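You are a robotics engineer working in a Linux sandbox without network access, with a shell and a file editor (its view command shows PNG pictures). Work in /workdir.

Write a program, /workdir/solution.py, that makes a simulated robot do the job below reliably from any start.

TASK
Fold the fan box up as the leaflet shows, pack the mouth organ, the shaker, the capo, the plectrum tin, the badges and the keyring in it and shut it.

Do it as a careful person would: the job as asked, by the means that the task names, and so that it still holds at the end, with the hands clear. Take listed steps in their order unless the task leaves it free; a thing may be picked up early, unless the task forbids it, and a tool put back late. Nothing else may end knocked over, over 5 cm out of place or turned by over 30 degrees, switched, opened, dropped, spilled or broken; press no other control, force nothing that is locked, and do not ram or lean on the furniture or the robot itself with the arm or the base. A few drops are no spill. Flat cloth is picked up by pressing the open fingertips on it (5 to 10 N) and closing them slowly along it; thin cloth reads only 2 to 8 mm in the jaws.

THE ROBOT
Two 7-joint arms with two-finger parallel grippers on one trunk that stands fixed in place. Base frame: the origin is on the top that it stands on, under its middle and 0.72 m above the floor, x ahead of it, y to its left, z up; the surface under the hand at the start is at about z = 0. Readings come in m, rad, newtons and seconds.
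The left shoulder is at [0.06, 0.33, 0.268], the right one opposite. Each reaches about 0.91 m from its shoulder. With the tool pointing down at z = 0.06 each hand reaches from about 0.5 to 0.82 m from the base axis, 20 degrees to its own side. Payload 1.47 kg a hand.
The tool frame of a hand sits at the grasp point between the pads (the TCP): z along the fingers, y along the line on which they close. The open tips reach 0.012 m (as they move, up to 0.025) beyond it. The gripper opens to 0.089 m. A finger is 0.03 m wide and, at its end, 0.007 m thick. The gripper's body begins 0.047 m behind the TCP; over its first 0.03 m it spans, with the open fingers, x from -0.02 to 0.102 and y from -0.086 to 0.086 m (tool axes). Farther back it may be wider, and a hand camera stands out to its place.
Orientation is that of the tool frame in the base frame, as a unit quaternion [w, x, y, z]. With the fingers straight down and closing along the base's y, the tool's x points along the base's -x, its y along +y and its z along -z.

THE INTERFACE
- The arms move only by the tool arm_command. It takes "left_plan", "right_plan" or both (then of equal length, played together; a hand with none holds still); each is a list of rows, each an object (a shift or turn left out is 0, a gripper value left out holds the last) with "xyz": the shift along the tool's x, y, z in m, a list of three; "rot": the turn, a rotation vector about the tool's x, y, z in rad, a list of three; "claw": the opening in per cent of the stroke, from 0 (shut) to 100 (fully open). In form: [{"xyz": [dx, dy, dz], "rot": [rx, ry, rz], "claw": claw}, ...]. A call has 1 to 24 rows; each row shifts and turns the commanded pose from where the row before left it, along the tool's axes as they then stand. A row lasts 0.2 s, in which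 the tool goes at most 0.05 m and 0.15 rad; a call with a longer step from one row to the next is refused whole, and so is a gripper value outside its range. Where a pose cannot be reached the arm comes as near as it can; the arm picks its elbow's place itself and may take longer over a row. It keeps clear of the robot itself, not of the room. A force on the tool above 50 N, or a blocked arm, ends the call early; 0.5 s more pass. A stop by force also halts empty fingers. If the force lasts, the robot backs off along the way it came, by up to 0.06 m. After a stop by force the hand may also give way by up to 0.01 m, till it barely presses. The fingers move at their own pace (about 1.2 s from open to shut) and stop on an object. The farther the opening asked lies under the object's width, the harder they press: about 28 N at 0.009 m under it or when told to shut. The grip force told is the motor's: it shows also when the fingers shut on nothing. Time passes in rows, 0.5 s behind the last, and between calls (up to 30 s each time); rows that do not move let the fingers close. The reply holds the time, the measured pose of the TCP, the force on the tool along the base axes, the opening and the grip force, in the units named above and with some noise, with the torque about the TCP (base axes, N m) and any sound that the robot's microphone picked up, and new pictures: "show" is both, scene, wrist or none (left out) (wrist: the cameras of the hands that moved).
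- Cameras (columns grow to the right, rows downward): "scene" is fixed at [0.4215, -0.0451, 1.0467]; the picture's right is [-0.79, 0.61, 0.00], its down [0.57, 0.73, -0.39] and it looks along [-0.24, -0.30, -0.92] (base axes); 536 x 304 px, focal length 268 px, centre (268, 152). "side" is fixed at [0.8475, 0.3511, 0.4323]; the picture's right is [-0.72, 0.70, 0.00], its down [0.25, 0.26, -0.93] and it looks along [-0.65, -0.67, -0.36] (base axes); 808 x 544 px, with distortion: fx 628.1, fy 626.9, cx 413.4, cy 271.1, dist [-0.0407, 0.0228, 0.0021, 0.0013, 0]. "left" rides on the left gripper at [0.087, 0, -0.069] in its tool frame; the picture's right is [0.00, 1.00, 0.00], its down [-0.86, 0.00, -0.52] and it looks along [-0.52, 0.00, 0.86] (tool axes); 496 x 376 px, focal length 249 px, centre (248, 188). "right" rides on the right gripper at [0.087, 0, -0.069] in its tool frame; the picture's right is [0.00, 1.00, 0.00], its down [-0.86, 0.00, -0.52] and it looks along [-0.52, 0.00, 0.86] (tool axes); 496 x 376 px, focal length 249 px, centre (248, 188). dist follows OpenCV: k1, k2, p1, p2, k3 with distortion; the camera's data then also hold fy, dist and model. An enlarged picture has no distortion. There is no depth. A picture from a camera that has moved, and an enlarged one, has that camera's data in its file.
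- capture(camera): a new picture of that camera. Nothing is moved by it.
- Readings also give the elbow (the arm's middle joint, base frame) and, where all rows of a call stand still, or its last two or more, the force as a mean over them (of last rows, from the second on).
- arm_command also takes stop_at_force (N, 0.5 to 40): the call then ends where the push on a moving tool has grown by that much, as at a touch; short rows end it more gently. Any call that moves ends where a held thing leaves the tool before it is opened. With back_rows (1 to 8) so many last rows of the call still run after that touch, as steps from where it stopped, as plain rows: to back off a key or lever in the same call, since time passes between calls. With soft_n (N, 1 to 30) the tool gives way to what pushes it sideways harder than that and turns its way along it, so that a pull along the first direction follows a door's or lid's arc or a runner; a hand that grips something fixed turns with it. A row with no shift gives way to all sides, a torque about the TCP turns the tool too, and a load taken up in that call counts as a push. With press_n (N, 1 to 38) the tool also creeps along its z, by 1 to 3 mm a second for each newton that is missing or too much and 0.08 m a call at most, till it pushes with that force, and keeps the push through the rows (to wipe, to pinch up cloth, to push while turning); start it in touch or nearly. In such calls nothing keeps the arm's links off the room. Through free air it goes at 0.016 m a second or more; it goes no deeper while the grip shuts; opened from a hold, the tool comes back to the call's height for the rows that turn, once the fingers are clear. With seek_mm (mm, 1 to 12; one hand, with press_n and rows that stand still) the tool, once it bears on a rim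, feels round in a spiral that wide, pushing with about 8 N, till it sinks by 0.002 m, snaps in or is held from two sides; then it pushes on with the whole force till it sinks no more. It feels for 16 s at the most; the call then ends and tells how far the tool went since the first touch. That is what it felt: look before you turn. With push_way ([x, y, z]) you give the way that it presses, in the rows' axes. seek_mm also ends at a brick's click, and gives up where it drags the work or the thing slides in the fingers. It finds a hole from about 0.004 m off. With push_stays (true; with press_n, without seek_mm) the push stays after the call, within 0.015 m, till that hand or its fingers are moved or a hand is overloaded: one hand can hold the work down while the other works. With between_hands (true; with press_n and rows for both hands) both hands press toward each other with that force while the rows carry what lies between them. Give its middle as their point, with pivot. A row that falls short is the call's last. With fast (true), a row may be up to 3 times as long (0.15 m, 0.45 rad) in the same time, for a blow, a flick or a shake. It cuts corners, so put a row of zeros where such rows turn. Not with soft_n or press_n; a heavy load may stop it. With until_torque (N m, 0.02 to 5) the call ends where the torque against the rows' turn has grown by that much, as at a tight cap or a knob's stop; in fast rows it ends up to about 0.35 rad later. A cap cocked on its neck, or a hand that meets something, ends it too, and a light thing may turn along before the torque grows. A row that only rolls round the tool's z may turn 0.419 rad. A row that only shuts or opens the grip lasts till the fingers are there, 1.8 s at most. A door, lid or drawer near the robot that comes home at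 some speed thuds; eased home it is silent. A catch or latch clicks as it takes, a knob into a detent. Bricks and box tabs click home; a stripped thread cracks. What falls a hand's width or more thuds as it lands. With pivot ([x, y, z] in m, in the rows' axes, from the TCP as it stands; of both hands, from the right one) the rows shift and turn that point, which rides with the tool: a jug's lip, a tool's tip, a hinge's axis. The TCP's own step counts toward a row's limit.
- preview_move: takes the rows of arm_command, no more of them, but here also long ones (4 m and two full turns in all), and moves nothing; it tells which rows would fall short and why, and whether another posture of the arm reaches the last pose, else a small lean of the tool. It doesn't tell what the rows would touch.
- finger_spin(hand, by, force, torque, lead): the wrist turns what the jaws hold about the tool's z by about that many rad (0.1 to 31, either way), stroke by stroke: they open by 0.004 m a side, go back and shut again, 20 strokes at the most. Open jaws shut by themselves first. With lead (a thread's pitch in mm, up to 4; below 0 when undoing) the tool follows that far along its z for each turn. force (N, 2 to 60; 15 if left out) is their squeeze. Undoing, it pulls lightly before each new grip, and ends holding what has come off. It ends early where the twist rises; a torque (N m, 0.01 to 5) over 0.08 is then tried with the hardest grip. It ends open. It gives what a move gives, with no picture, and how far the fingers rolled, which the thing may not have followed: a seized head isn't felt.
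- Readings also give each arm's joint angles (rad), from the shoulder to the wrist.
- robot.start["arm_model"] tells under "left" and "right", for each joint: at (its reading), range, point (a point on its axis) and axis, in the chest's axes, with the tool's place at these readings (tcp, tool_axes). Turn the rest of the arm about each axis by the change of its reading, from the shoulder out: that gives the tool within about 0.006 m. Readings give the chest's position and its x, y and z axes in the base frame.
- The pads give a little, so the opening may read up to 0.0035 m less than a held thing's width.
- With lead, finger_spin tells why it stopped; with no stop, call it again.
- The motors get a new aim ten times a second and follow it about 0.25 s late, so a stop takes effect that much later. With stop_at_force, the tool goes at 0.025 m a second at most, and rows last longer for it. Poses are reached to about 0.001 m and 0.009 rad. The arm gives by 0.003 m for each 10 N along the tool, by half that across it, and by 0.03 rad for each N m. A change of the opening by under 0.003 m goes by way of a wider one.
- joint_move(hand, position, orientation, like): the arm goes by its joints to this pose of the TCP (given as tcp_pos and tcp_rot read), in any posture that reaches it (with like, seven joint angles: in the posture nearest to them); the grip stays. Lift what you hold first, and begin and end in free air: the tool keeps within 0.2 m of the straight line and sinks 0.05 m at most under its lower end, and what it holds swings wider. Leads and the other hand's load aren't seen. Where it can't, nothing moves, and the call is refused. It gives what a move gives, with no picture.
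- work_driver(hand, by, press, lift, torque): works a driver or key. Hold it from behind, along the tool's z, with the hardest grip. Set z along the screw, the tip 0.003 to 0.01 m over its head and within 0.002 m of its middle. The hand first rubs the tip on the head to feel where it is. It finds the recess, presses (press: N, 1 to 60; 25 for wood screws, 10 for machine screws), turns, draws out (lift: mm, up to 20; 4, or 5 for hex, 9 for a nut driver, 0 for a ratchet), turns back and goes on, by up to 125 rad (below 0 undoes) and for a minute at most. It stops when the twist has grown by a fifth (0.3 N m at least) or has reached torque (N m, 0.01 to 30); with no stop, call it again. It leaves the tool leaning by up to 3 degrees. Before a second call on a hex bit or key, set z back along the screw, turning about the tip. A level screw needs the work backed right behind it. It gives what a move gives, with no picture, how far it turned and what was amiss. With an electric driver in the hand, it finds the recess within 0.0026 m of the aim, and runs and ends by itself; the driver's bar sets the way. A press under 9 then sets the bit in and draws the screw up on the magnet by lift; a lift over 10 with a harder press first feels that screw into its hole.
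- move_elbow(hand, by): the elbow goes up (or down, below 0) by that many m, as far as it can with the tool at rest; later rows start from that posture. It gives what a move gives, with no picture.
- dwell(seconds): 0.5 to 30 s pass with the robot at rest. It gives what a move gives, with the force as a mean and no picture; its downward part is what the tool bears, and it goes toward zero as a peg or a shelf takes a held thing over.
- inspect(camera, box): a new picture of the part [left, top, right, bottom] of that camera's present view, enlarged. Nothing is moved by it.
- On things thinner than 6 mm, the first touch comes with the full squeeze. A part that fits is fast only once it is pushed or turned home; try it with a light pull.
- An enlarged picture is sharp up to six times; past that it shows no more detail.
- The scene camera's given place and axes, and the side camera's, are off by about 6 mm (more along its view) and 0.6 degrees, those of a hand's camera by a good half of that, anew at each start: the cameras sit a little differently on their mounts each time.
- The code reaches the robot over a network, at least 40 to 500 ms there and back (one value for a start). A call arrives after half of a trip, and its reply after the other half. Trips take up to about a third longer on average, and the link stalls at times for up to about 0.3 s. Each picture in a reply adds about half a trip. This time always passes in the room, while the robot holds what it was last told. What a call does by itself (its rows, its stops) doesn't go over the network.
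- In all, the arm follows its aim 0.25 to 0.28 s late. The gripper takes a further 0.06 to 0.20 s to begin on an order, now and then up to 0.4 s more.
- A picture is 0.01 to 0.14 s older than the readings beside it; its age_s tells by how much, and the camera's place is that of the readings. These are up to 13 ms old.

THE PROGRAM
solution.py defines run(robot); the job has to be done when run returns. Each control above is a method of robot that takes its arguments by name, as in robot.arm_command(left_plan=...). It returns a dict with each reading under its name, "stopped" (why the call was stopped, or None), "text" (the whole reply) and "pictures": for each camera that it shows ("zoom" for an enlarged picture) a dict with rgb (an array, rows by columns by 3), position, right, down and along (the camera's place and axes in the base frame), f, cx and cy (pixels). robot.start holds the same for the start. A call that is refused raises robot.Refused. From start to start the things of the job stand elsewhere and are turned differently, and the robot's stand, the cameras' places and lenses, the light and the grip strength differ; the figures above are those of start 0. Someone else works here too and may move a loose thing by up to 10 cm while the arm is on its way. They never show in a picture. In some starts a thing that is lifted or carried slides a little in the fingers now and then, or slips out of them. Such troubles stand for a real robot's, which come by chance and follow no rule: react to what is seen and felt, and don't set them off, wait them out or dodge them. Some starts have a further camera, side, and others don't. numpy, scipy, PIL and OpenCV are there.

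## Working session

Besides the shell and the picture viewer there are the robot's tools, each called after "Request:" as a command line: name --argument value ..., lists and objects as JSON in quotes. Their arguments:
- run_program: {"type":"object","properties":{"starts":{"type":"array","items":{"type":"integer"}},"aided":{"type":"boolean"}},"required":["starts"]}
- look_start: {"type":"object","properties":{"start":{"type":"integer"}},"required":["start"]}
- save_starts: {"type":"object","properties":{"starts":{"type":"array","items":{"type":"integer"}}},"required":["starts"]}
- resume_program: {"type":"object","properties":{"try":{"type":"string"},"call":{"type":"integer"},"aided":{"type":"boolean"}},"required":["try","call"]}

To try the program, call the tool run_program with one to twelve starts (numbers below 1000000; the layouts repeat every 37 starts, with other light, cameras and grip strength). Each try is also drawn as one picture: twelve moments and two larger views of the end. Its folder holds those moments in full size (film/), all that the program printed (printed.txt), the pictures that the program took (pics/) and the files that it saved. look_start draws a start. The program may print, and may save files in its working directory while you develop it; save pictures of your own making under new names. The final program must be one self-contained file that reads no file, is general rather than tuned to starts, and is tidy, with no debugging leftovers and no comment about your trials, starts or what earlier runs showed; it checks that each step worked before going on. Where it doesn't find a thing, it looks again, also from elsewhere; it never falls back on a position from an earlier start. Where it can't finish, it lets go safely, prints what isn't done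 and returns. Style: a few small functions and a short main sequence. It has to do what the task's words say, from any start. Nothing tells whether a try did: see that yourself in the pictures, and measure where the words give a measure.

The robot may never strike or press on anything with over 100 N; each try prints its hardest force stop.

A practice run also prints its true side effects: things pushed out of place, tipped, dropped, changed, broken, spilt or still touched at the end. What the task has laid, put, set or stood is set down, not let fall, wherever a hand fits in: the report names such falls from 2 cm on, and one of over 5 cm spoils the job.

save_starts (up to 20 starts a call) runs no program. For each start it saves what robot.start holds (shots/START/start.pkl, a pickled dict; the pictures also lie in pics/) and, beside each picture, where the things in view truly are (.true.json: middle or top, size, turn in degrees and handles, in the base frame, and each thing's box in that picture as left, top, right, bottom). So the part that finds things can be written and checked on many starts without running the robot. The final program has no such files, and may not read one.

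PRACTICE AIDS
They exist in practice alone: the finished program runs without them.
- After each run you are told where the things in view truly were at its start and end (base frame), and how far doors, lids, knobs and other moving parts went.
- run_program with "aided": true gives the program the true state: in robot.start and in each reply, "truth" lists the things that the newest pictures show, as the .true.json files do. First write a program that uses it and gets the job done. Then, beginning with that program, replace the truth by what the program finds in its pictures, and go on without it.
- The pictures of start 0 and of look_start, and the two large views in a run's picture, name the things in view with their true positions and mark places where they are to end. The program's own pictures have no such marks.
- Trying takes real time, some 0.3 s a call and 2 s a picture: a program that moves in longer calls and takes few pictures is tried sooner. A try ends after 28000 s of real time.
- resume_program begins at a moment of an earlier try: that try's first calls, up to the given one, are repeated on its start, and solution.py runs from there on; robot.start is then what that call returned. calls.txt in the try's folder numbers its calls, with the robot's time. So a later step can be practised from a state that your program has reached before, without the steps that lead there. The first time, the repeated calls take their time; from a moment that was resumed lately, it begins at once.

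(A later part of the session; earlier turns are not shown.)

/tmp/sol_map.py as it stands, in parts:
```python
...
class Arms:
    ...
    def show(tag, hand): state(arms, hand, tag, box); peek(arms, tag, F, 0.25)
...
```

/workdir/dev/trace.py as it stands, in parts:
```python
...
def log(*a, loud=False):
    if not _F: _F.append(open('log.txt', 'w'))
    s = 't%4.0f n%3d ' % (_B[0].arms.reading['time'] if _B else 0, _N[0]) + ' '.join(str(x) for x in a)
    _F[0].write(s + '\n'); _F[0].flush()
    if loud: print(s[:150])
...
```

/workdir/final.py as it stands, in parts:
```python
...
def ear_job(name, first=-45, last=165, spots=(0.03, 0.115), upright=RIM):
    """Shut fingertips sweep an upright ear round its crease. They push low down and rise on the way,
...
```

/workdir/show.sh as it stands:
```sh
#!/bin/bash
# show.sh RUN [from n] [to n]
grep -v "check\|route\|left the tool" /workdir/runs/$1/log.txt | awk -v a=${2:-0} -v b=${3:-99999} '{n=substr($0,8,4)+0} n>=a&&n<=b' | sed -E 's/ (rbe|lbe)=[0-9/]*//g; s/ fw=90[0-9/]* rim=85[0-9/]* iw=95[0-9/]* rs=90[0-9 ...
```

View /workdir/runs/061_start15/film.png

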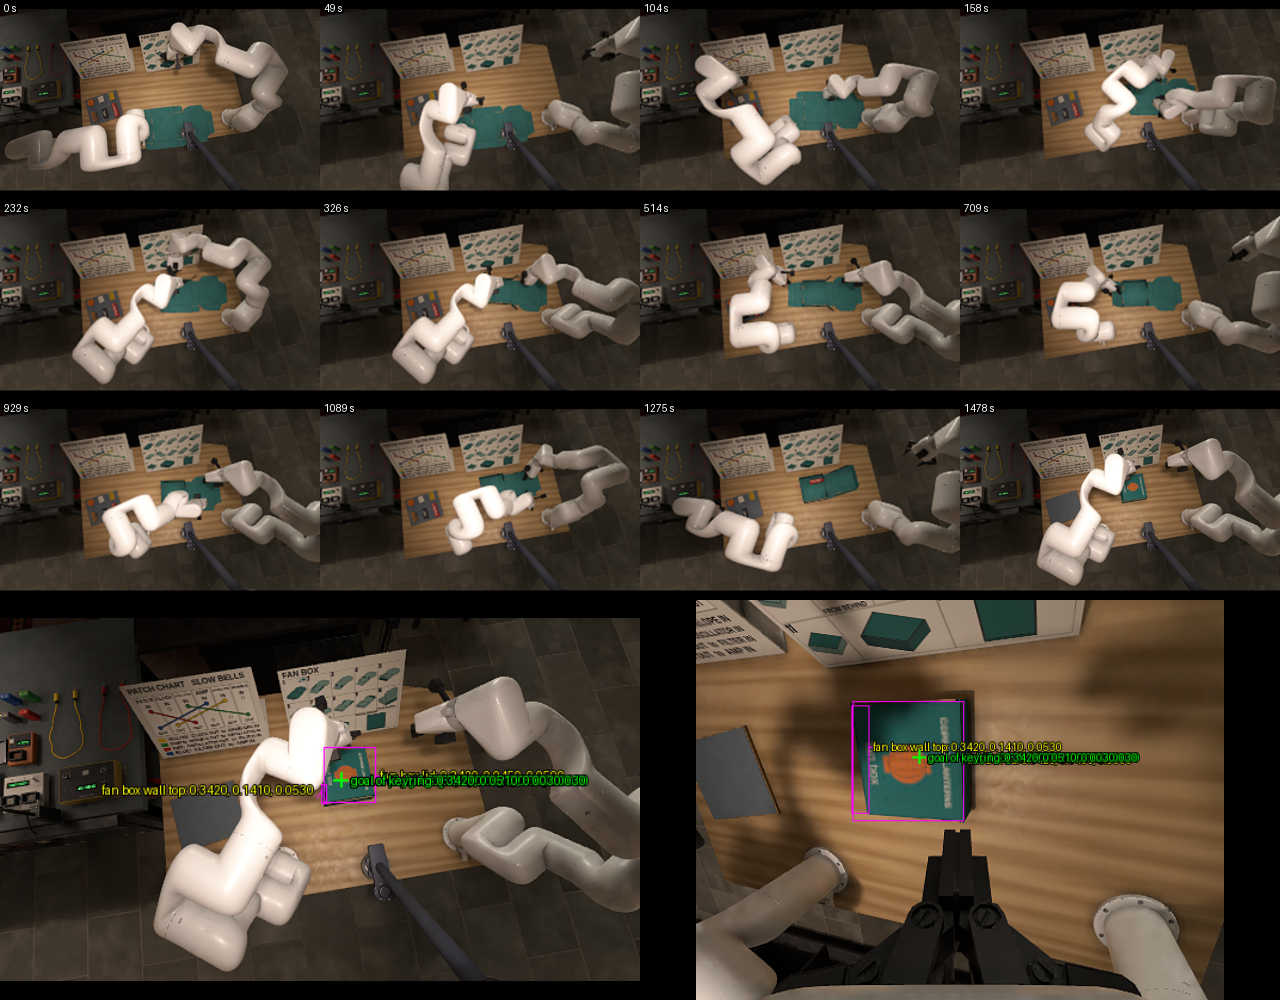

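```bash
cd /workdir; mkdir -p keep/061 && cp dev/*.py final.py keep/061/; W=200 ./show.sh 061_start8 0 360 | sed 's/(stopped in row \([0-9]*\).*/row \1/' | grep -v "stopped \["; cat /tmp/loc.py
```

```text
t  63 n 28   box (0.1586, 0.1348, 353.0) agree 0.96 err [-0.4 -2.2] -0.0 
t  63 n 28 STAGE ['right side', 'left side'] real 81
t  63 n 28   station ['right side', 'left side', 'right front ear'] 0.000 (0.3000, 0.1200, 353.0) real 86
t  63 n 28   station ['right side'] 0.026 (0.2600, 0.1200, 353.0) real 87
t 102 n 45   box (0.2284, 0.1245, 352.4) agree 0.94 err [-0.6 -3.5] -0.6 
t 102 n 45   plan right 0 20 room 0.026
t 138 n 66     edge 0.0064 [16.7  -0.7   0.05]
t 178 n 89   box (0.2290, 0.1248, 352.4) agree 0.81 err [ 0.  -3.2] 0.4 rs=93/92 rfe=-38/-40-39/-40
t 178 n 89   station ['left side', 'right front ear', 'left front ear'] 0.042 (0.3600, 0.1200, 372.4) real 207
t 212 n104   box (0.3599, 0.1206, 372.1) agree 0.89 err [-0.1 -3.4] 0.1 rs=92/90 rfe=-42/-40-40/-40
t 212 n104   plan right 0 15 room 0.044
t 243 n122     edge 0.005 [-16.06  -6.19   9.73]
t 276 n144   box (0.3600, 0.1217, 372.0) agree 0.89 err [ 0.  -3.3] 0.0 rs=91/90 rfe=-43-40/-40 ls=93/92 lfe=-41/-40-42/-40
t 276 n144 STAGE ['right front ear', 'left front ear'] real 307
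t 276 n144   plan right 0 54 room 0.057
t 311 n159 TROUBLE the right hand was stopped row 16
t 318 n165   box (0.3600, 0.1247, 371.4) agree 0.88 err [-0.  -3.3] -0.6 rs=91/90 rfe=-43-40/-40 ls=96/94 lfe=94/94-40/-40
t 318 n165   plan right 0 23 room 0.041
t 348 n179 TROUBLE the right hand was stopped row 17
t 355 n185   box (0.3508, 0.1453, 371.6) agree 0.84 err [ 0.8 -3.7] -0.4 rs=93/90 rfe=46/48-40/-40 ls=93/92 lfe=89/55-41
t 355 n185   plan right 3 6 room 0.038
t 400 n207   box (0.3505, 0.1465, 371.6) agree 0.90 err [ 0.5 -2.5] -0.4 rs=87/85 rfe=83/83-40/-40 ls=93/92 lfe=88/55-42
t 400 n207 STAGE ['right back ear', 'left back ear'] real 448
t 400 n207   plan left 0 29 room 0.055
t 446 n232   box (0.3495, 0.1445, 371.3) agree 0.89 err [ 0.5 -3.5] 0.3 rs=88/86 rfe=84/83 ls=93/92 lfe=88/55-43
t 446 n232   station ['left back ear', 'front wall', 'inner wall'] 0.034 (0.3600, 0.1200, 371.3) real 516
t 473 n247   box (0.3615, 0.1188, 371.2) agree 0.91 err [ 0.5 -3.2] 0.2 rs=88/86 rfe=81/82/90 lfe=54/55-43
t 473 n247   plan left 12 52 room 0.036
t 504 n264 TROUBLE the left hand was stopped row 12
t 513 n270   box (0.3800, 0.1222, 364.5) agree 0.94 err [ 1.  -2.8] -0.5 rs=88 rfe=83/82 ls=93/92 lfe=54/55
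t 513 n270   plan left 4 62 room 0.034
t 545 n287 TROUBLE the left hand was stopped row 12
t 554 n293   box (0.3998, 0.1216, 358.0) agree 0.94 err [ 0.8 -3.4] -0.0 rs=88/86 rfe=82/82 ls=93/92 lfe=54/55
t 554 n293   plan left 4 29 room 0.036
t 586 n310 TROUBLE the left hand was stopped row 13
t 594 n316   box (0.4206, 0.1126, 350.5) agree 0.95 err [ 0.6 -3.4] -0.5 rs=89/86 rfe=81/82 ls=92/92 lfe=52/53
t 594 n316   plan left 12 54 room 0.034
t 629 n334 TROUBLE the left hand was stopped row 12
t 632 n336       heard: thud, thud
t 677 n356 TROUBLE the box is not to be seen
import re,sys,numpy as np
np.set_printoptions(suppress=True,precision=4,linewidth=200)
run,a,b,hand=sys.argv[1],int(sys.argv[2]),int(sys.argv[3]),sys.argv[4]
box=None
for l in open('/workdir/runs/%s/log.txt'%run):
    m=re.match(r't *\d+ n *(\d+) +box \((.*?), (.*?), (.*?)\)',l)
    if m and int(m.group(1))<=a: box=[float(x) for x in m.groups()[1:]]
c,s=np.cos(np.radians(box[2])),np.sin(np.radians(box[2])); R=np.array([[c,-s,0],[s,c,0],[0,0,1]])
for l in open('/workdir/runs/%s/moves.txt'%run):
    n=int(l.split()[0][1:])
    if a<=n<=b:
        out=' '.join(l.split()[:4])
        for h in hand:
            m=re.search(h+r' p\[(.*?)\] F\[(.*?)\] o(\S+)',l)
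            p=np.array(m.group(1).split(),float);F=np.array(m.group(2).split(),float)
            out+=' | %s %s F%s o%s'%(h,((p-[box[0],box[1],0])@R*1000).round(1),(F@R).round(1),m.group(3))
        print(out)
```

```bash
cd /workdir && for s in 1 2 6 15 4; do echo "== $s"; awk '/STAGE.*front ear/{p=1} /STAGE.*front wall/{p=0} p' runs/061_start$s/log.txt | grep -v "check\|route\|stopped \[\|station" | sed 's/(stopped in row \([0-9]*\).*/row \1/; s/agree.*\] *[-0-9.]* / /; s/the force.*//' | cut -c6-150; done; cat dev/peek.py dev/mkresume.py
```

```text
== 1
 n111 STAGE ['right front ear', 'left front ear'] real 228
 n111   plan right 0 35 room 0.035
 n132   box (0.2595, 0.1945, 38.2)  rs=92/92 rfe=-42 rbe=-38/-41 ls=86/86 lfe=81/83 lbe=-44/-40
 n132   plan right 3 36 room 0.024
 n153   box (0.2597, 0.1950, 38.3)  rs=88/86 rfe=82/82 rbe=-38/-41 ls=86/86 lfe=81/83 lbe=-45
 n153 STAGE ['right back ear', 'left back ear'] real 327
 n153   plan left 10 21 room 0.021
 n177   box (0.2593, 0.1941, 38.1)  rs=76/74 rfe=83/82 rbe=77/79 ls=85/86 lfe=82/83 lbe=-45
 n192   box (0.3409, 0.1204, 18.1)  rs=86/90 rfe=85/82 rbe=79/79 ls=86/86 lfe=83/83 lbe=-44
 n192   plan left 4 56 room 0.032
 n209 TROUBLE the left hand was stopped row 12
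 n215   box (0.3640, 0.1255, 10.2)  rs=92/90 rfe=81/82 rbe=77/79 ls=90/90 lfe=83/83 lbe=5/5
 n215   plan left 12 54 room 0.029
 n231 TROUBLE the left hand was stopped row 12
 n237   box (0.3869, 0.1282, 2.7)  rs=92/90 rfe=80/82 rbe=78/79 ls=90/90 lfe=84/83 lbe=4/5
 n237   plan left 4 62 room 0.037
 n253 TROUBLE the left hand was stopped row 12
 n259   box (0.4089, 0.1277, -4.6)  rs=92/90 rfe=82/82 rbe=77/79 ls=91/90 lfe=83/83 lbe=3/5
 n259   plan left 12 29 room 0.036
 n276 TROUBLE the left hand was stopped row 13
 n282   box (0.4353, 0.1142, -15.7)  rs=92/90 rfe=80/82 rbe=78 ls=91/90 lfe=83/83 lbe=10/12
 n282   plan left 11 19 room 0.047
 n305   box (0.4336, 0.1135, -15.7)  rs=90/90 rfe=81/82 rbe=76/79 ls=87/86 lfe=83/83 lbe=79/82
== 2
 n131 STAGE ['right front ear', 'left front ear'] real 285
 n131   plan right 0 23 room 0.058
 n153   box (0.3593, 0.0796, 10.6)  rs=90/89 rfe=81/84 rbe=-43/-42 ls=84/82 lfe=-28/-26 lbe=-30
 n153   plan right 0 54 room 0.047
 n175   box (0.3587, 0.0805, 10.7)  rs=90/89 rfe=82/84 rbe=-43/-42 ls=80/79 lfe=81/83 lbe=-30
 n175 STAGE ['right back ear', 'left back ear'] real 379
 n175   plan left 4 52 room 0.055
 n190 TROUBLE the left hand was stopped row 12
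 n196   box (0.3807, 0.0845, 2.6)  rs=91/89 rfe=82/84 rbe=-41 ls=83/83 lfe=82/83 lbe=1/4
 n196   plan left 0 29 room 0.041
 n220   box (0.3793, 0.0840, 2.4)  rs=91/88 rfe=81/84 rbe=85/85 ls=83/83 lfe=81/83 lbe=1/4
 n220   plan left 12 62 room 0.031
 n234 TROUBLE the left hand was stopped row 13
 n240   box (0.3908, 0.0840, -1.1)  rs=91/88 rfe=80/84 rbe=85/85 ls=83/83 lfe=81/83 lbe=37/40
 n240   plan left 12 54 room 0.034
 n257 TROUBLE the left hand was stopped row 12
 n263   box (0.4135, 0.0824, -9.1)  rs=91/88 rfe=82/84 rbe=85 ls=83/83 lfe=82/83 lbe=39/40
 n263   plan left 0 19 room 0.026
 n286   box (0.4125, 0.0819, -9.2)  rs=91/88 rfe=80/84 rbe=85/85 ls=79/79 lfe=82/83 lbe=79/81
== 6
 n115 STAGE ['right front ear', 'left front ear'] real 245
 n115   plan right 0 35 room 0.035
 n135   box (0.3022, 0.1751, 50.1)  rs=92/92 rfe=-41 rbe=-40/-40 ls=88/87 lfe=85/85 lbe=-43/-42
 n135   plan left 0 43 room 0.031
 n159   box (0.3015, 0.1738, 50.0)  rs=87/88 rfe=83/81 rbe=-40/-40 ls=88/87 lfe=82/85 lbe=-43/-42
 n159 STAGE ['right back ear', 'left back ear'] real 341
 n159   plan right 4 52 room 0.046
 n173 TROUBLE the right hand was stopped row 13
 n179   box (0.3226, 0.1896, 41.7)  rs=89/88 rfe=82 rbe=-40/-40 ls=93/91 lfe=85/85 lbe=2/5
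 n179   plan left 5 62 room 0.062
 n203   box (0.3224, 0.1892, 41.5)  rs=87/88 rfe=82/80 rbe=85/86 ls=92/91 lfe=85/85 lbe=2/5
 n203   plan right 4 60 room 0.036
 n217 TROUBLE the right hand was stopped row 12
 n223   box (0.3361, 0.2011, 35.2)  rs=90/88 rfe=79/80 rbe=85/86 ls=93/92 lfe=86/85 lbe=3/5
 n223   plan right 4 60 room 0.027
 n240 TROUBLE the right hand was stopped row 13
 n246   box (0.3566, 0.2128, 27.5)  rs=90 rfe=79/80 rbe=85/86 ls=92/92 lfe=86/85 lbe=4/5
 n261   box (0.3796, 0.1192, 27.2)  rs=91/90 rfe=80/80 rbe=84/86 ls=93/92 lfe=84/85 lbe=4
 n261   plan right 3 45 room 0.022
 n288   box (0.3791, 0.1195, 27.2)  rs=90 rfe=81/80 rbe=85/86 ls=100/78 lfe=69/85 lbe=62/80
 n288   plan left 12 31 room 0.042
 n303 TROUBLE the left hand was stopped row 13
 n309   box (0.4003, 0.1214, 20.1)  rs=91 rfe=79/80 rbe=85/86 ls=93/92 lfe=85/85 lbe=79/80
== 15
 n142 STAGE ['right front ear', 'left front ear'] real 344
 n142   plan left 12 53 room 0.030
 n156 TROUBLE the left hand was stopped row 12
 n162   box (0.3122, -0.0036, 166.4)  rs=92/90 rfe=3/5 rbe=-39/-40 ls=91/90 lfe=-40 lbe=-40/-41
 n162   plan left 1 62 room 0.034
 n177 TROUBLE the left hand was stopped row 12
 n183   box (0.3249, -0.0075, 162.1)  rs=92/90 rfe=3/5 rbe=-39/-40 ls=91/90 lfe=-40 lbe=-40/-41
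 n183   plan left 0 37 room 0.023
 n207   box (0.3242, -0.0082, 162.1)  rs=88/86 rfe=85/84 rbe=-42 ls=90/90 lfe=-40/-41 lbe=-40/-41
 n222   box (0.2992, 0.0423, 171.9)  rs=92/90 rfe=85/84 rbe=-42 ls=91/90 lfe=-40/-41 lbe=-40/-41
 n222   plan left 0 5 room 0.025
 n247   box (0.2985, 0.0405, 172.0)  rs=92/90 rfe=85/84 rbe=-44 ls=89/88 lfe=84/83 lbe=-40/-41
 n247 STAGE ['right back ear', 'left back ear'] real 613
 n247   plan right 0 21 room 0.052
 n269   box (0.2984, 0.0416, 172.0)  rs=92/90 rfe=84/84 rbe=-43 ls=90/88 lfe=84/83 lbe=81/82
 n269   plan right 6 29 room 0.034
 n283 TROUBLE the right hand was stopped row 3
 n290   box (0.2986, 0.0414, 172.0)  rs=91/89 rfe=84/84 rbe=-42 ls=90/88 lfe=83/83 lbe=81/82
 n290   plan right 17 62 room 0.034
 n312   box (0.2982, 0.0419, 172.2)  rs=89/86 rfe=85/84 rbe=81/83 ls=89/88 lfe=84/83 lbe=81/82
== 4
 n144 STAGE ['right front ear', 'left front ear'] real 391
 n144   plan left 9 21 room 0.039
 n165   box (0.3198, -0.1219, 201.9)  rs=82/81 rfe=83/84 rbe=-32/-31 ls=90/90 lfe=-42 lbe=-42/-42
 n165   plan left 0 19 room 0.021
 n187   box (0.3188, -0.1219, 201.8)  rs=82/81 rfe=84/84 rbe=-32/-31 ls=88/88 lfe=85/86 lbe=-41/-42
 n187 STAGE ['right back ear', 'left back ear'] real 512
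 n187   plan right 17 62 room 0.030
 n200 TROUBLE the right hand was stopped row 3
 n207   box (0.3188, -0.1220, 201.8)  rs=82/81 rfe=83/84 rbe=-32/-31 ls=88/88 lfe=85/86 lbe=-42/-42
 n207   plan right 6 53 room 0.030
 n221 TROUBLE the right hand was stopped row 3
 n228   box (0.3189, -0.1219, 201.8)  rs=82/81 rfe=84/84 rbe=-32/-31 ls=88/88 lfe=85/86 lbe=-41/-42
 n228   plan right 17 48 room 0.030
 n243 TROUBLE the right hand was stopped row 3
 n250   box (0.3189, -0.1225, 201.8)  rs=82/82 rfe=83/84 rbe=-32/-31 ls=88/88 lfe=85/86 lbe=-42/-42
 n250   plan right 6 56 room 0.030
 n266 TROUBLE the right hand was stopped row 3
 n273   box (0.3189, -0.1225, 201.9)  rs=82/81 rfe=83/84 rbe=-32/-31 ls=88/88 lfe=85/86 lbe=-41/-42
 n273   plan right 17 62 room 0.030
 n286 TROUBLE the right hand was stopped row 3
 n293   box (0.3188, -0.1223, 201.8)  rs=82/81 rfe=83/84 rbe=-32/-31 ls=88/88 lfe=85/86 lbe=-42/-42
 n293   plan right 6 53 room 0.030
 n308 TROUBLE the right hand was stopped row 3
 n315   box (0.3189, -0.1219, 201.8)  rs=83/82 rfe=84/84 rbe=-32/-31 ls=88/88 lfe=85/86 lbe=-41/-42
 n315   plan right 6 29 room 0.025
 n330 TROUBLE the right hand was stopped row 3
 n337   box (0.3192, -0.1221, 201.9)  rs=84/83 rfe=83/84 rbe=-32/-31 ls=88/88 lfe=85/86 lbe=-42/-42
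 n337   plan right 17 18 room 0.030
 n352 TROUBLE the right hand was stopped row 3
 n359   box (0.3192, -0.1221, 201.9)  rs=84/83 rfe=84/84 rbe=-31/-31 ls=88/88 lfe=85/86 lbe=-41/-42
 n359   plan right 17 51 room 0.030
 n373 TROUBLE the right hand was stopped row 3
 n380   box (0.3193, -0.1226, 201.8)  rs=84/83 rfe=83/84 rbe=-31/-31 ls=88/88 lfe=85/86 lbe=-41/-42
 n395   box (0.3204, -0.0776, 172.1)  rs=87/85 rfe=83/84 rbe=-32 ls=88/88 lfe=85/85 lbe=-42/-42
 n395   plan right 3 30 room 0.039
 n411 TROUBLE the right hand was stopped row 13
 n418   box (0.3492, -0.0693, 182.0)  rs=87/85 rfe=83/84 rbe=6/8 ls=88/88 lfe=85/85 lbe=-41
 n418   plan right 12 48 room 0.034
 n435 TROUBLE the right hand was stopped row 11
 n435 TROUBLE the right hand was stopped row 11
 n437 END real 1119
# truth after every arm_command inside the named functions
_PEEK = [0]
def _peeking(name):
    f = globals()[name]
    def g(*a, **k):
        _PEEK[0] += 1
        try: return f(*a, **k)
        finally: _PEEK[0] -= 1
    globals()[name] = g
def _peek(r, arms, control, **k):
    if _PEEK[0] and control == 'arm_command' and min(r['left_tcp_pos'][2], r['right_tcp_pos'][2]) < 0.3 and _READY[0]:
        t = {x['name']: x for x in arms.robot.capture(camera='scene').get('truth', [])}; _N[0] += 1
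        b = _B[0].box; h = [x for x in HANDS if x + '_plan' in k][0]
        log('      peek', h[0], (b.local(arms.pose(h).p) * 1000).round(1), (arms.force(h) @ b.R).round(1), 'o%.4f' % arms.pose(h).o, '|', (b.local(t['fan box']['centre']) * 1000).round(0) if 'fan box' in t else '',
            ' '.join('%s=%.0f' % (SHORT[n], tt['now']) for n in NAMES[1:] for tt in [t.get('fan box ' + TRUE_NAME.get(n, n))] if tt and abs(tt['now']) > 1))
_READY = [0]
_wrap(Arms, 'call', after=_peek)
_wrap(None, 'hold_and_reach', before=lambda *a: _READY.__setitem__(0, 0), after=lambda *a: _READY.__setitem__(0, 1))
"""mkresume.py RUN CALL FIRST_STAGE [LAST_STAGE] [peek]: builds solution.py that goes on from that call of that run."""
import sys, glob, pickle, zlib, base64, subprocess, re, os
import numpy as np
run, call, first = sys.argv[1], int(sys.argv[2]), int(sys.argv[3]); last = int(sys.argv[4]) if len(sys.argv) > 4 else 99
extra = sys.argv[5:]
ns = {}; exec(open('/workdir/dev/aid.py').read().split('\n')[-2], ns)
def states(run):
    parent = '/workdir/runs/%s/parent.txt' % run
    fs = sorted(glob.glob('/workdir/runs/%s/*_state.pkl' % run))
    return fs
fs = states(run); desk = None
for f in fs[:2]:
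    desk = desk or pickle.load(open(f, 'rb'))['desk']
st = pickle.load(open([f for f in fs if int(os.path.basename(f)[:4]) <= call][-1], 'rb'))
heard = ['click'] * sum(l.count('click') for l in open('/workdir/runs/%s/log.txt' % run) if 'heard' in l and int(re.search(r'n *(\d+)', l).group(1)) <= call)
desk = {k: (v.astype(np.float16).tolist() if 0 else v) for k, v in desk.items()}
blob = dict(box=st['box'], lenses=st['lenses'], squared=st['squared'], places=st['places'], desk=desk, heard=st.get('heard', heard), model=ns['MODEL'])
open('/tmp/resume.py', 'w').write('''
import zlib as _z, base64 as _b
_S = _pickle.loads(_z.decompress(_b.b64decode(%r)))
def _restore(bench):
    bench.desk = Desk.__new__(Desk); bench.desk.__dict__.update(_S['desk'])
    for h, l in _S['lenses'].items(): bench.lenses[h] = Lens(*l)
    bench.pressed, bench.arms.heard = _S['squared'], _S['heard']
    for it in ITEMS:
        if it.name in _S['places']: bench.places[it] = Frame(*_S['places'][it.name])
    box = Box(*_S['box'])
    bench.know(box.folded(LOCKED) if box.rolled() else box)
    if not box['lid'] > 3 and not _S['places']: bench.look(stages()[0][0].choices or ())
Bench.survey = _restore
_stages = stages
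stages = lambda: _stages()[%d:%d]
_run2 = run
def run(robot):
    _N[0] = %d
    if 'left_tcp_pos' not in robot.start: robot.start.update(robot.dwell(seconds=0.5)); _N[0] += 1
    robot.start['arm_model'] = _S['model']
    _run2(robot)
''' % (base64.b64encode(zlib.compress(pickle.dumps(blob), 9)).decode(), first, last + 1, call))
subprocess.run(['/workdir/build.sh', 'dev/trace.py', '/tmp/resume.py'] + extra)
```

```bash
cd /workdir && cat > /tmp/t6.py <<'EOF'
exec(open('/workdir/final.py').read())
np.set_printoptions(suppress=True, precision=2, linewidth=200)
for name in ('left back ear','right front ear','right back ear'):
    j=ear_job(name); print(name)
    for k in (0,1,3,4,5,6,9,10,11,12,17):
        R=j.ways[k][0][0].R; print('  ',k,'cam',R[:,0],'close',R[:,1],'body',-R[:,2],'cost %.3f'%j.costs[k,0])
EOF
python3 /tmp/t6.py; for a in "1 208 210 l" "1 230 231 l" "2 189 190 l" "2 233 234 l" "6 172 173 r" "15 155 156 l" "8 158 159 r" "8 178 179 r" "4 199 200 r" "4 220 221 r" "4 410 411 r" "4 434 435 r"; do set -- $a; echo "start $1"; python3 /tmp/loc.py 061_start$1 $2 $3 $4; done
```

```text
left back ear
   0 cam [1. 0. 0.] close [ 0. -1.  0.] body [-0. -0.  1.] cost 0.000
   1 cam [0.97 0.03 0.24] close [-0.03 -0.97  0.24] body [-0.24  0.24  0.94] cost 0.000
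   3 cam [0.94 0.   0.34] close [-0. -1.  0.] body [-0.34  0.    0.94] cost 0.000
   4 cam [ 1. -0.  0.] close [ 0.   -0.94 -0.34] body [-0.   -0.34  0.94] cost 0.009
   5 cam [0. 1. 0.] close [ 1. -0.  0.] body [-0. -0.  1.] cost 0.008
   6 cam [ 0.  1. -0.] close [ 0.94 -0.   -0.34] body [ 0.34 -0.    0.94] cost 0.025
   9 cam [-1.  0.  0.] close [0. 1. 0.] body [-0. -0.  1.] cost 0.000
   10 cam [-0.94  0.    0.34] close [ 0.  1. -0.] body [ 0.34 -0.    0.94] cost 0.017
   11 cam [-1.  0.  0.] close [ 0.    0.94 -0.34] body [0.   0.34 0.94] cost 0.000
   12 cam [-1.  0. -0.] close [0.   0.94 0.34] body [-0.   -0.34  0.94] cost 0.009
   17 cam [-0. -1. -0.] close [-0.94  0.   -0.34] body [-0.34  0.    0.94] cost 0.000
right front ear
   0 cam [1. 0. 0.] close [ 0. -1.  0.] body [-0. -0.  1.] cost 0.000
   1 cam [ 1. -0. -0.] close [ 0.   -0.94  0.34] body [0.   0.34 0.94] cost 0.009
   3 cam [ 1. -0.  0.] close [ 0.   -0.94 -0.34] body [-0.   -0.34  0.94] cost 0.000
   4 cam [0. 1. 0.] close [ 1. -0.  0.] body [-0. -0.  1.] cost 0.008
   5 cam [0.03 0.97 0.24] close [ 0.97  0.03 -0.24] body [ 0.24 -0.24  0.94] cost 0.000
   6 cam [ 0.  1. -0.] close [ 0.94 -0.   -0.34] body [ 0.34 -0.    0.94] cost 0.000
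   9 cam [-1.  0.  0.] close [0. 1. 0.] body [-0. -0.  1.] cost 0.000
   10 cam [-0.97 -0.03  0.24] close [0.03 0.97 0.24] body [ 0.24 -0.24  0.94] cost 0.000
   11 cam [-0.94  0.    0.34] close [ 0.  1. -0.] body [ 0.34 -0.    0.94] cost 0.000
   12 cam [-1.  0.  0.] close [ 0.    0.94 -0.34] body [0.   0.34 0.94] cost 0.009
   17 cam [-0. -1. -0.] close [-0.94  0.   -0.34] body [-0.34  0.    0.94] cost 0.025
right back ear
   0 cam [1. 0. 0.] close [ 0. -1.  0.] body [-0. -0.  1.] cost 0.000
   1 cam [ 1. -0. -0.] close [ 0.   -0.94  0.34] body [0.   0.34 0.94] cost 0.000
   3 cam [ 1. -0.  0.] close [ 0.   -0.94 -0.34] body [-0.   -0.34  0.94] cost 0.009
   4 cam [0. 1. 0.] close [ 1. -0.  0.] body [-0. -0.  1.] cost 0.008
   5 cam [ 0.  1. -0.] close [ 0.94 -0.   -0.34] body [ 0.34 -0.    0.94] cost 0.000
   6 cam [0. 1. 0.] close [ 0.94 -0.    0.34] body [-0.34  0.    0.94] cost 0.025
   9 cam [-0.97  0.03  0.24] close [-0.03  0.97 -0.24] body [0.24 0.24 0.94] cost 0.000
   10 cam [-0.94  0.    0.34] close [ 0.  1. -0.] body [ 0.34 -0.    0.94] cost 0.000
   11 cam [-1.  0.  0.] close [ 0.    0.94 -0.34] body [0.   0.34 0.94] cost 0.000
   12 cam [-1.  0. -0.] close [0.   0.94 0.34] body [-0.   -0.34  0.94] cost 0.009
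   17 cam [-0. -1. -0.] close [-0.94  0.   -0.34] body [-0.34  0.    0.94] cost 0.025
start 1
n209 t390 arm_c ['l20'] | l [-75.4 127.3  36. ] F[-0.  -0.7  0.1] o0.0001
n210 t391 arm_c ['l4'] | l [-76.5  86.1 150.8] F[ 0.4 -0.3  0.5] o0.0001
start 1
n231 t432 arm_c ['l20'] | l [-76.3 127.5  35.5] F[0.4 0.2 0.5] o0.0001
start 2
n190 t370 arm_c ['l20'] | l [-77.1 127.   35.4] F[ 0.1  0.5 -0.1] o0.0000
start 2
n234 t456 arm_c ['l20'] | l [-63.4 116.6  39.4] F[-0.5  2.6  3.9] o0.0000
start 6
n173 t340 arm_c ['r20'] | r [-65.  121.3  39.5] F[-0.6  1.  -0.1] o0.0000
start 15
n156 t321 arm_c ['l20'] | l [  77.2 -128.4   36.3] F[ 0.1 -0.2  0.8] o0.0000
start 8
n159 t311 arm_c ['r20'] | r [-54.  -96.4  35.4] F[0.3 0.  0.3] o0.0000
start 8
n179 t348 arm_c ['r20'] | r [ 55.6 -96.1  37.4] F[-0.8 -0.4  0.5] o0.0000
start 4
n199 t498 arm_c ['r2'] | r [109.8  75.8 110.4] F[-0.2 -0.5  0.7] o0.0000
n200 t502 arm_c ['r3'] | r [137.1  76.8  35. ] F[0.2 0.8 1.8] o0.0000
start 4
n220 t547 arm_c ['r2'] | r [108.7  76.6 110.8] F[ 0.8 -0.1 -0.2] o0.0000
n221 t551 arm_c ['r3'] | r [136.5  77.   35.4] F[0.1 0.1 0.1] o0.0000
start 4
n411 t997 arm_c ['r20'] | r [ 67.7 121.4  36.7] F[ 0.7  0.1 -0.5] o0.0000
start 4
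n435 t1052 arm_c ['r20'] | r [ 84.3 129.9  34.5] F[0.3 0.1 0.3] o0.0000
```

```bash
cd /workdir && cat > show.sh <<'EOF'
#!/bin/bash
# show.sh RUN [from n] [to n]
grep -v "check\|route\|left the tool;\|stopped \[" /workdir/runs/$1/log.txt | awk -v a=${2:-0} -v b=${3:-99999} '{n=substr($0,8,4)+0} n>=a&&n<=b' | sed -E 's/^t *[0-9]+ //; s/ fw=90[0-9/]* rim=85[0-9/]* iw=95[0-9/]*/ LOCK/; s/ (rs|ls|rfe|lfe)=90(\/(89|90))?\b//g; s/\(stopped in row ([0-9]+) [^:]*: (.{40}).*/row \1 \2/; s/agree /a/; s/ real [0-9]+//; s/([0-9]\.[0-9]{3})[0-9]/\1/g; s/right/r/g; s/left/l/g; s/  +/ /g' | cut -c1-${W:-170}
EOF
./show.sh 061_start0 300 2>&1 | grep -v "item \|STAGE"; echo; ./show.sh 061_start15 440 | grep -v "item \|STAGE\|edge"
```

```text
n338 box (0.299, -0.040, 40.0) a0.95 err [-1.4 1.1] 0.0 LOCK rbe=82/84 lbe=84/82
n338 plan r 2 23 room 0.061
n354 TROUBLE the r hand was stopped row 3 the force on the tool passed its limit a
n360 box (0.297, -0.040, 39.8) a0.94 err [-1.8 1.8] -0.2 fw=36/41 rim=62/58 iw=59/59 rfe=81/87 rbe=83/84 ls=92 lfe=82 lbe=81/82
n360 plan r 0 23 room 0.043
n396 heard: click, click
n404 box (0.299, -0.038, 40.4) a0.92 err [-0.9 2.1] 0.4 LOCK rbe=83/84 lbe=80/82
n404 plan l 0 40 room 0.034
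n426 box (0.298, -0.038, 40.4) a0.93 err [-1.1 1.4] 0.4 LOCK rbe=89/89 lbe=81/82
n426 station ['l back ear', 'r wing', 'l wing'] 0.023 (0.400, -0.080, 20.4)
n441 box (0.400, -0.081, 20.6) a0.92 err [-0.5 2.1] 0.6 LOCK rbe=89/89 lbe=81
n441 plan l 17 40 room 0.049
n464 box (0.400, -0.082, 20.5) a0.91 err [-0.9 1.4] 0.5 LOCK rbe=88/89 lbe=93
n464 plan r 9 74 room 0.023
n483 edge 0.004 [14.28 8.06 -0.28]
n508 box (0.398, -0.083, 20.3) a0.90 err [-0.4 1.7] 0.3 LOCK rbe=88/89 rw=101 lbe=91
n508 plan r 3 22 room 0.023
n528 edge 0.005 [-14.88 -7.72 9.33]
n553 box (0.398, -0.082, 20.7) a0.91 err [-0.2 1.3] 0.7 LOCK rbe=89/89 rw=100 lbe=92 lw=105
n553 plan l 17 111 room 0.053
n575 edge 0.003 [-5.29 15.67 9.28]
n588 box (0.398, -0.084, 21.0) a0.92 err [-0.7 1.3] 0.0 LOCK flap=43 rbe=88/89 rw=100 lbe=90 lw=105
n588 station ['back wall', 'mouth organ', 'shaker'] 0.021 (0.360, 0.000, 11.0)
n603 box (0.359, -0.001, 11.5) a0.89 err [-0.1 0.6] 0.5 LOCK flap=42 rbe=87/89 rw=101/101 lbe=89 lw=105
n603 plan l 2 3 room 0.021
n632 box (0.361, -0.001, 11.6) a0.88 err [1.2 0.6] 0.6 LOCK bw=27 lid=14/10 flap=43/46 rbe=86 rw=102/101 lbe=88 lw=103/101
n635 take mouth organ r 1 room 0.041
n650 box (0.360, -0.001, 11.5) a0.84 err [-0.2 -0.4] 0.5 LOCK bw=27/30 lid=14/10 flap=43 rbe=86/89 rw=102 lbe=88/91 lw=103/101
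n650 take shaker r 11 room 0.039
n664 box (0.360, -0.000, 11.6) a0.93 err [-0.8 0.3] 0.6 LOCK bw=27 lid=14/10 flap=43 rbe=86/89 rw=102/101 lbe=88/91 lw=103/101
n664 take capo r 10 room 0.051
n684 take capo r 8 room 0.058
n698 box (0.360, -0.001, 11.4) a0.88 err [-0.5 -0.8] 0.4 LOCK bw=27/30 lid=14/10 flap=43/46 rbe=86/89 rw=102/101 lbe=88/91 lw=103/101
n698 take plectrum tin r 9 room 0.063
n712 box (0.361, -0.001, 11.7) a0.93 err [ 0.5 -0.8] 0.7 LOCK bw=27 lid=14 flap=43 rbe=86/89 rw=102 lbe=88 lw=103
n712 take badges r 57 room 0.034
n726 box (0.360, -0.001, 11.4) a0.92 err [-0.8 -0.2] 0.4 LOCK bw=27/30 lid=14/10 flap=43 rbe=86/89 rw=102/101 lbe=88/91 lw=103
n732 take keyring r 1 room 0.059
n745 box (0.359, -0.000, 11.3) a0.87 err [-0.4 2. ] 0.3 LOCK bw=27 lid=14 flap=43 rbe=86 rw=102 lbe=88/91 lw=103
n780 box (0.361, -0.002, 11.0) a0.87 err [1.2 0. ] 0.0 LOCK bw=88/88 lid=88/92 flap=92/87 rbe=87 rw=102 lbe=88 lw=103/101
n780 END

n450 box (0.298, 0.048, 172.9) a0.95 err [-0.1 0.3] -0.1 LOCK rbe=89 lbe=81/81
n450 plan r 0 35 room 0.038
n471 box (0.298, 0.049, 173.0) a0.94 err [-0.1 0. ] -0.0 LOCK rbe=89 lbe=87/88
n471 plan r 3 24 room 0.019
n517 box (0.298, 0.053, 172.7) a0.92 err [-0.4 -0.4] -0.3 LOCK rbe=89 lbe=87/88 lw=101/100
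n517 station ['r wing', 'flap', 'back wall'] 0.016 (0.340, 0.040, 182.7)
n533 box (0.338, 0.039, 182.6) a0.92 err [-1. -0.3] 0.6 LOCK rbe=89 lbe=87/88 lw=100
n533 plan l 8 70 room 0.024
n579 box (0.339, 0.038, 181.8) a0.91 err [-0.8 -0.2] -0.2 LOCK rbe=89 rw=103 lbe=87/87 lw=100
n579 plan r 0 32 room 0.027
n611 box (0.337, 0.042, 181.5) a0.94 err [-2.1 0.2] 0.5 LOCK flap=49 rbe=89 rw=103 lbe=87 lw=100/100
n611 plan r 4 24 room 0.016
n638 box (0.337, 0.042, 181.5) a0.94 err [-1.8 -0.3] 0.5 LOCK bw=28 lid=13/10 flap=43/45 rbe=88 rw=105/100 lbe=86 lw=99/100
n641 take mouth organ l 28 room 0.037
n656 box (0.339, 0.042, 181.4) a0.92 err [-0. -0.2] 0.4 LOCK bw=28/28 lid=13/10 flap=43/45 rbe=88/90 rw=105/100/92 lbe=86/87 lw=99/100
n656 take shaker l 8 room 0.062
n670 box (0.336, 0.040, 181.7) a0.84 err [-2.5 -2.4] 0.7 LOCK bw=28 lid=13 flap=43 rbe=88/90 rw=105/92 lbe=86/88 lw=99
n670 take capo l 8 room 0.051
n684 box (0.336, 0.042, 181.8) a0.91 err [-2.1 -0.8] 0.8 LOCK bw=28/28 lid=13/10 flap=43 rbe=88/90 rw=105/100/92 lbe=86/88 lw=99/100
n684 take plectrum tin l 1 room 0.057
n697 box (0.339, 0.042, 181.3) a0.90 err [ 0.6 -0.6] 0.3 LOCK bw=28 lid=13 flap=43 rbe=88/90 rw=105/92 lbe=86 lw=99
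n697 take badges l 41 room 0.032
n711 box (0.338, 0.042, 181.5) a0.84 err [-0.6 -0.6] 0.5 LOCK bw=28/28 lid=13/10 flap=43 rbe=88/90 rw=105/100 lbe=86/88 lw=99
n711 take keyring l 8 room 0.043
n724 box (0.339, 0.040, 181.0) a0.95 err [ 0.6 -2.6] -0.0 LOCK bw=28 lid=13 flap=43 rbe=88 rw=105/92 lbe=86/88 lw=99
n760 box (0.341, 0.053, 179.8) a0.87 err [-0.3 0.2] -0.2 LOCK bw=86 lid=88/88 flap=110/90 rbe=88 rw=105/101 lbe=86 lw=99/100
n760 END
```

```bash
cd /workdir && python3 /tmp/loc.py 061_start15 728 756 lr | cut -c1-170; echo; python3 /tmp/loc.py 061_start0 758 776 lr| cut -c1-170
```

```text
n728 t1410 arm_c ['l2'] | l [ -56.9 -231.7  212.1] F[ 0.3 -0.5 -0.4] o0.0000 | r [ 18.1 519.6 359.9] F[-0.2  1.5 -0.4] o0.0852
n729 t1418 arm_c ['l7'] | l [  -6.7 -138.4   51.3] F[-0.2 -0.4  0.1] o0.0000 | r [ 18.1 519.6 359.9] F[ 1.   0.3 -0.4] o0.0852
n731 t1420 arm_c ['l5'] | l [  -6.8 -114.    51.6] F[-0.2 -0.6  0.9] o0.0000 | r [ 18.1 519.6 359.9] F[-0.6  0.2 -0.1] o0.0852
n732 t1422 joint r | l [  -6.6 -114.    51.4] F[ 0.3 -0.6  0.2] o0.0000 | r [ 55.8 480.5 251.9] F[ 0.2  0.7 -0.2] o0.0852
n733 t1424 arm_c ['r1'] | l [  -6.7 -114.    51.4] F[ 0.  -0.6 -0.2] o0.0000 | r [ 54.9 480.5 252.1] F[0.  0.  0.2] o0.0001
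n735 t1425 arm_c ['r2'] | l [  -6.7 -114.    51.4] F[-0.4 -1.1 -0.4] o0.0000 | r [ 43.9 450.8 211.8] F[-0.9 -1.   0.3] o0.0001
n736 t1433 arm_c ['r7'] | l [  -6.7 -114.    51.4] F[-0.1  0.5 -0.3] o0.0000 | r [  6.3 345.9  65.6] F[ 0.1 -0.   0.7] o0.0001
n738 t1439 arm_c ['r24'] | l [  -6.7 -114.    51.5] F[-0.9 -0.1  0.3] o0.0000 | r [  5.7  94.1 178.8] F[-0.2  1.1  0.7] o0.0001
n739 t1441 arm_c ['r6'] | l [  -6.7 -114.    51.5] F[ 0.4 -0.1  0.3] o0.0000 | r [  5.2  25.1 136.8] F[-0.2  0.6  0.4] o0.0001
n740 t1444 arm_c ['l16'] | l [-16.  -46.9 209.3] F[-0.1  0.1 -0. ] o0.0400 | r [  5.2  25.3 136.9] F[-0.4  0.5  0.5] o0.0001
n741 t1447 arm_c ['l6'] | l [ -5.5 -64.5 147.7] F[0.3 0.1 0.8] o0.0400 | r [  5.2  25.1 136.7] F[-0.3  0.  -0.5] o0.0001
n742 t1449 arm_c ['r7'] | l [ -6.  -64.7 147.2] F[ 0.8  1.  -0.1] o0.0400 | r [  6.2 143.8  57.4] F[ 0.1  0.1 -0.4] o0.0001
n743 t1451 arm_c ['r7'] | l [ -6.  -65.  147.2] F[ 0.4 -1.4  0.8] o0.0400 | r [  5.5 120.1  58.5] F[-0.6  1.8  0. ] o0.0001
n744 t1452 arm_c ['l4'] | l [ -6.3 -69.6 140.2] F[-0.3 -0.8  1. ] o0.0398 | r [  5.5 119.7  58.8] F[ 0.3  1.6 -0.2] o0.0001
n745 t1454 arm_c ['l4'] | l [ -5.9 -75.  128.4] F[-0.2 -2.3  1.3] o0.0366 | r [  5.4 120.4  58.9] F[0.4 2.2 0.3] o0.0001
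n746 t1456 arm_c ['l4'] | l [ -6.6 -80.5 115.9] F[ 0.6 -3.1  1.2] o0.0344 | r [  5.3 120.6  58.8] F[0.1 2.7 0.3] o0.0001
n747 t1458 arm_c ['l4'] | l [ -7.2 -84.6 104.5] F[-0.2 -3.   1.1] o0.0309 | r [  5.4 121.1  58.7] F[0.4 3.8 0.9] o0.0001
n748 t1459 arm_c ['l4'] | l [ -6.7 -86.5  95.4] F[-1.6 -3.4  0.6] o0.0309 | r [  5.5 121.   58.7] F[0.3 3.5 0.7] o0.0001
n749 t1460 arm_c ['l4'] | l [ -6.4 -88.   87.6] F[-0.4 -2.8  3.1] o0.0320 | r [  5.5 120.7  58.7] F[0.3 3.2 0.5] o0.0001
n750 t1462 arm_c ['l6'] | l [ -6.4 -85.5  93.7] F[ 0.1 -0.7  0.4] o0.0359 | r [  5.4 119.5  58.9] F[ 0.1 -0.2 -0.2] o0.0001
n751 t1464 arm_c ['l5'] | l [ -6.  -81.6  91. ] F[ 0.1 -0.3  0.4] o0.0359 | r [  5.4 119.5  58.9] F[ 0.2  0.2 -0.1] o0.0001
n752 t1466 arm_c ['l4'] | l [ -9.5 -76.9  83.3] F[ 1.1  3.9 12.9] o0.0390 | r [  5.4 119.5  58.9] F[ 0.2  0.3 -0.1] o0.0001
n753 t1468 arm_c ['l1'] | l [-10.7 -77.3  86.2] F[ 0.1 -1.   2.2] o0.0514 | r [  5.4 119.5  58.9] F[ 0.2  0.1 -0.2] o0.0001
n754 t1470 arm_c ['l5'] | l [-52.7 -79.8 252.1] F[ 0.5  0.6 -0.4] o0.0506 | r [  5.4 119.4  58.9] F[0.1 1.  0.4] o0.0001
n755 t1471 arm_c ['r4'] | l [-52.9 -79.7 251.9] F[-0.2  0.9  0.2] o0.0506 | r [  5.  140.   58.6] F[-0.2 -0.5 -0.7] o0.0001
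n756 t1473 arm_c ['r7'] | l [-52.9 -79.7 251.9] F[-0.4 -0.6 -0.6] o0.0506 | r [ 58.7 279.3 252.4] F[ 0.4 -0.  -0.3] o0.0001

n759 t1533 arm_c ['l24'] | l [  9.1  92.8 177.5] F[0.2 0.4 0.2] o0.0001 | r [  -0.5 -112.4   49.5] F[ 0.4  0.1 -0.1] o0.0000
n760 t1535 arm_c ['l6'] | l [ 10.9  22.2 134.9] F[ 0.7  0.9 -0.1] o0.0001 | r [  -0.5 -112.5   49.6] F[ 0.1 -1.5  0. ] o0.0000
n761 t1539 arm_c ['r16'] | l [ 10.8  22.7 135. ] F[-0.2  0.   0.8] o0.0001 | r [ -0.6 -47.  209.4] F[-0.1  0.1 -0.2] o0.0400
n762 t1541 arm_c ['r6'] | l [ 10.6  22.5 134.8] F[-0.9 -0.1  0.8] o0.0001 | r [  0.3 -65.3 150.6] F[ 0.3  0.  -0.4] o0.0400
n763 t1543 arm_c ['l7'] | l [  9.7 143.6  58.5] F[-1.1  0.5 -0.2] o0.0001 | r [  0.1 -65.5 150.5] F[ 0.7 -0.5  0.8] o0.0400
n764 t1545 arm_c ['l7'] | l [  9.8 119.9  56.9] F[-0.2  0.  -0.2] o0.0001 | r [  0.1 -65.5 150.5] F[-0.1 -0.6  0.7] o0.0400
n765 t1546 arm_c ['r4'] | l [  9.7 120.1  56.9] F[-0.1  0.1  0. ] o0.0001 | r [ -0.2 -69.7 142.6] F[ 0.5 -0.9  0.7] o0.0400
n766 t1548 arm_c ['r4'] | l [  9.8 120.4  56.9] F[-0.   1.5  0.2] o0.0001 | r [  0.3 -75.6 130.7] F[ 0.6 -1.5  1. ] o0.0372
n767 t1550 arm_c ['r4'] | l [  9.8 120.5  57.1] F[-0.3  2.5  0.2] o0.0001 | r [ -0.  -80.9 117.8] F[ 1.3 -2.2  1.2] o0.0344
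n768 t1551 arm_c ['r4'] | l [  9.9 121.   57.1] F[-0.2  3.6 -0.1] o0.0001 | r [  0.6 -84.3 106.1] F[-1.  -3.6  0.9] o0.0310
n769 t1553 arm_c ['r4'] | l [ 10.  120.8  57.1] F[-0.1  3.2  0. ] o0.0001 | r [  0.6 -87.5  96.6] F[ 0.2 -3.8  0.8] o0.0310
n770 t1554 arm_c ['r4'] | l [ 10.  119.7  57.3] F[ 0.   0.8 -0.1] o0.0001 | r [ -0.6 -88.9  87.9] F[ 0.3 -0.4  1.4] o0.0329
n771 t1556 arm_c ['r6'] | l [ 10.1 119.8  57.3] F[0.3 0.9 0. ] o0.0001 | r [  0.1 -86.6  94.9] F[ 0.2 -0.2  1.3] o0.0357
n772 t1558 arm_c ['r5'] | l [ 10.1 119.8  57.3] F[0.3 0.3 0.2] o0.0001 | r [  0.3 -82.6  93.2] F[0.7 0.2 1. ] o0.0357
n773 t1559 arm_c ['r4'] | l [ 10.1 119.8  57.3] F[-0.   0.1  0.2] o0.0001 | r [  1.1 -81.3  79. ] F[-0.2  0.1  0.9] o0.0357
n774 t1561 arm_c ['r5'] | l [  9.9 119.7  57.2] F[-0.2  0.5 -0.1] o0.0001 | r [ -0.8 -82.2 250.8] F[ 0.9  0.7 -0.1] o0.0357
n775 t1563 arm_c ['l4'] | l [  9.9 139.6  57.4] F[-0.3 -0.   0.6] o0.0001 | r [ -0.4 -82.2 251. ] F[ 0.6  0.3 -0.4] o0.0357
n776 t1565 arm_c ['l7'] | l [121.8 296.5 248.7] F[-0.6  0.7  0. ] o0.0001 | r [ -0.4 -82.2 251. ] F[-0.5 -0.3 -0.2] o0.0357
```

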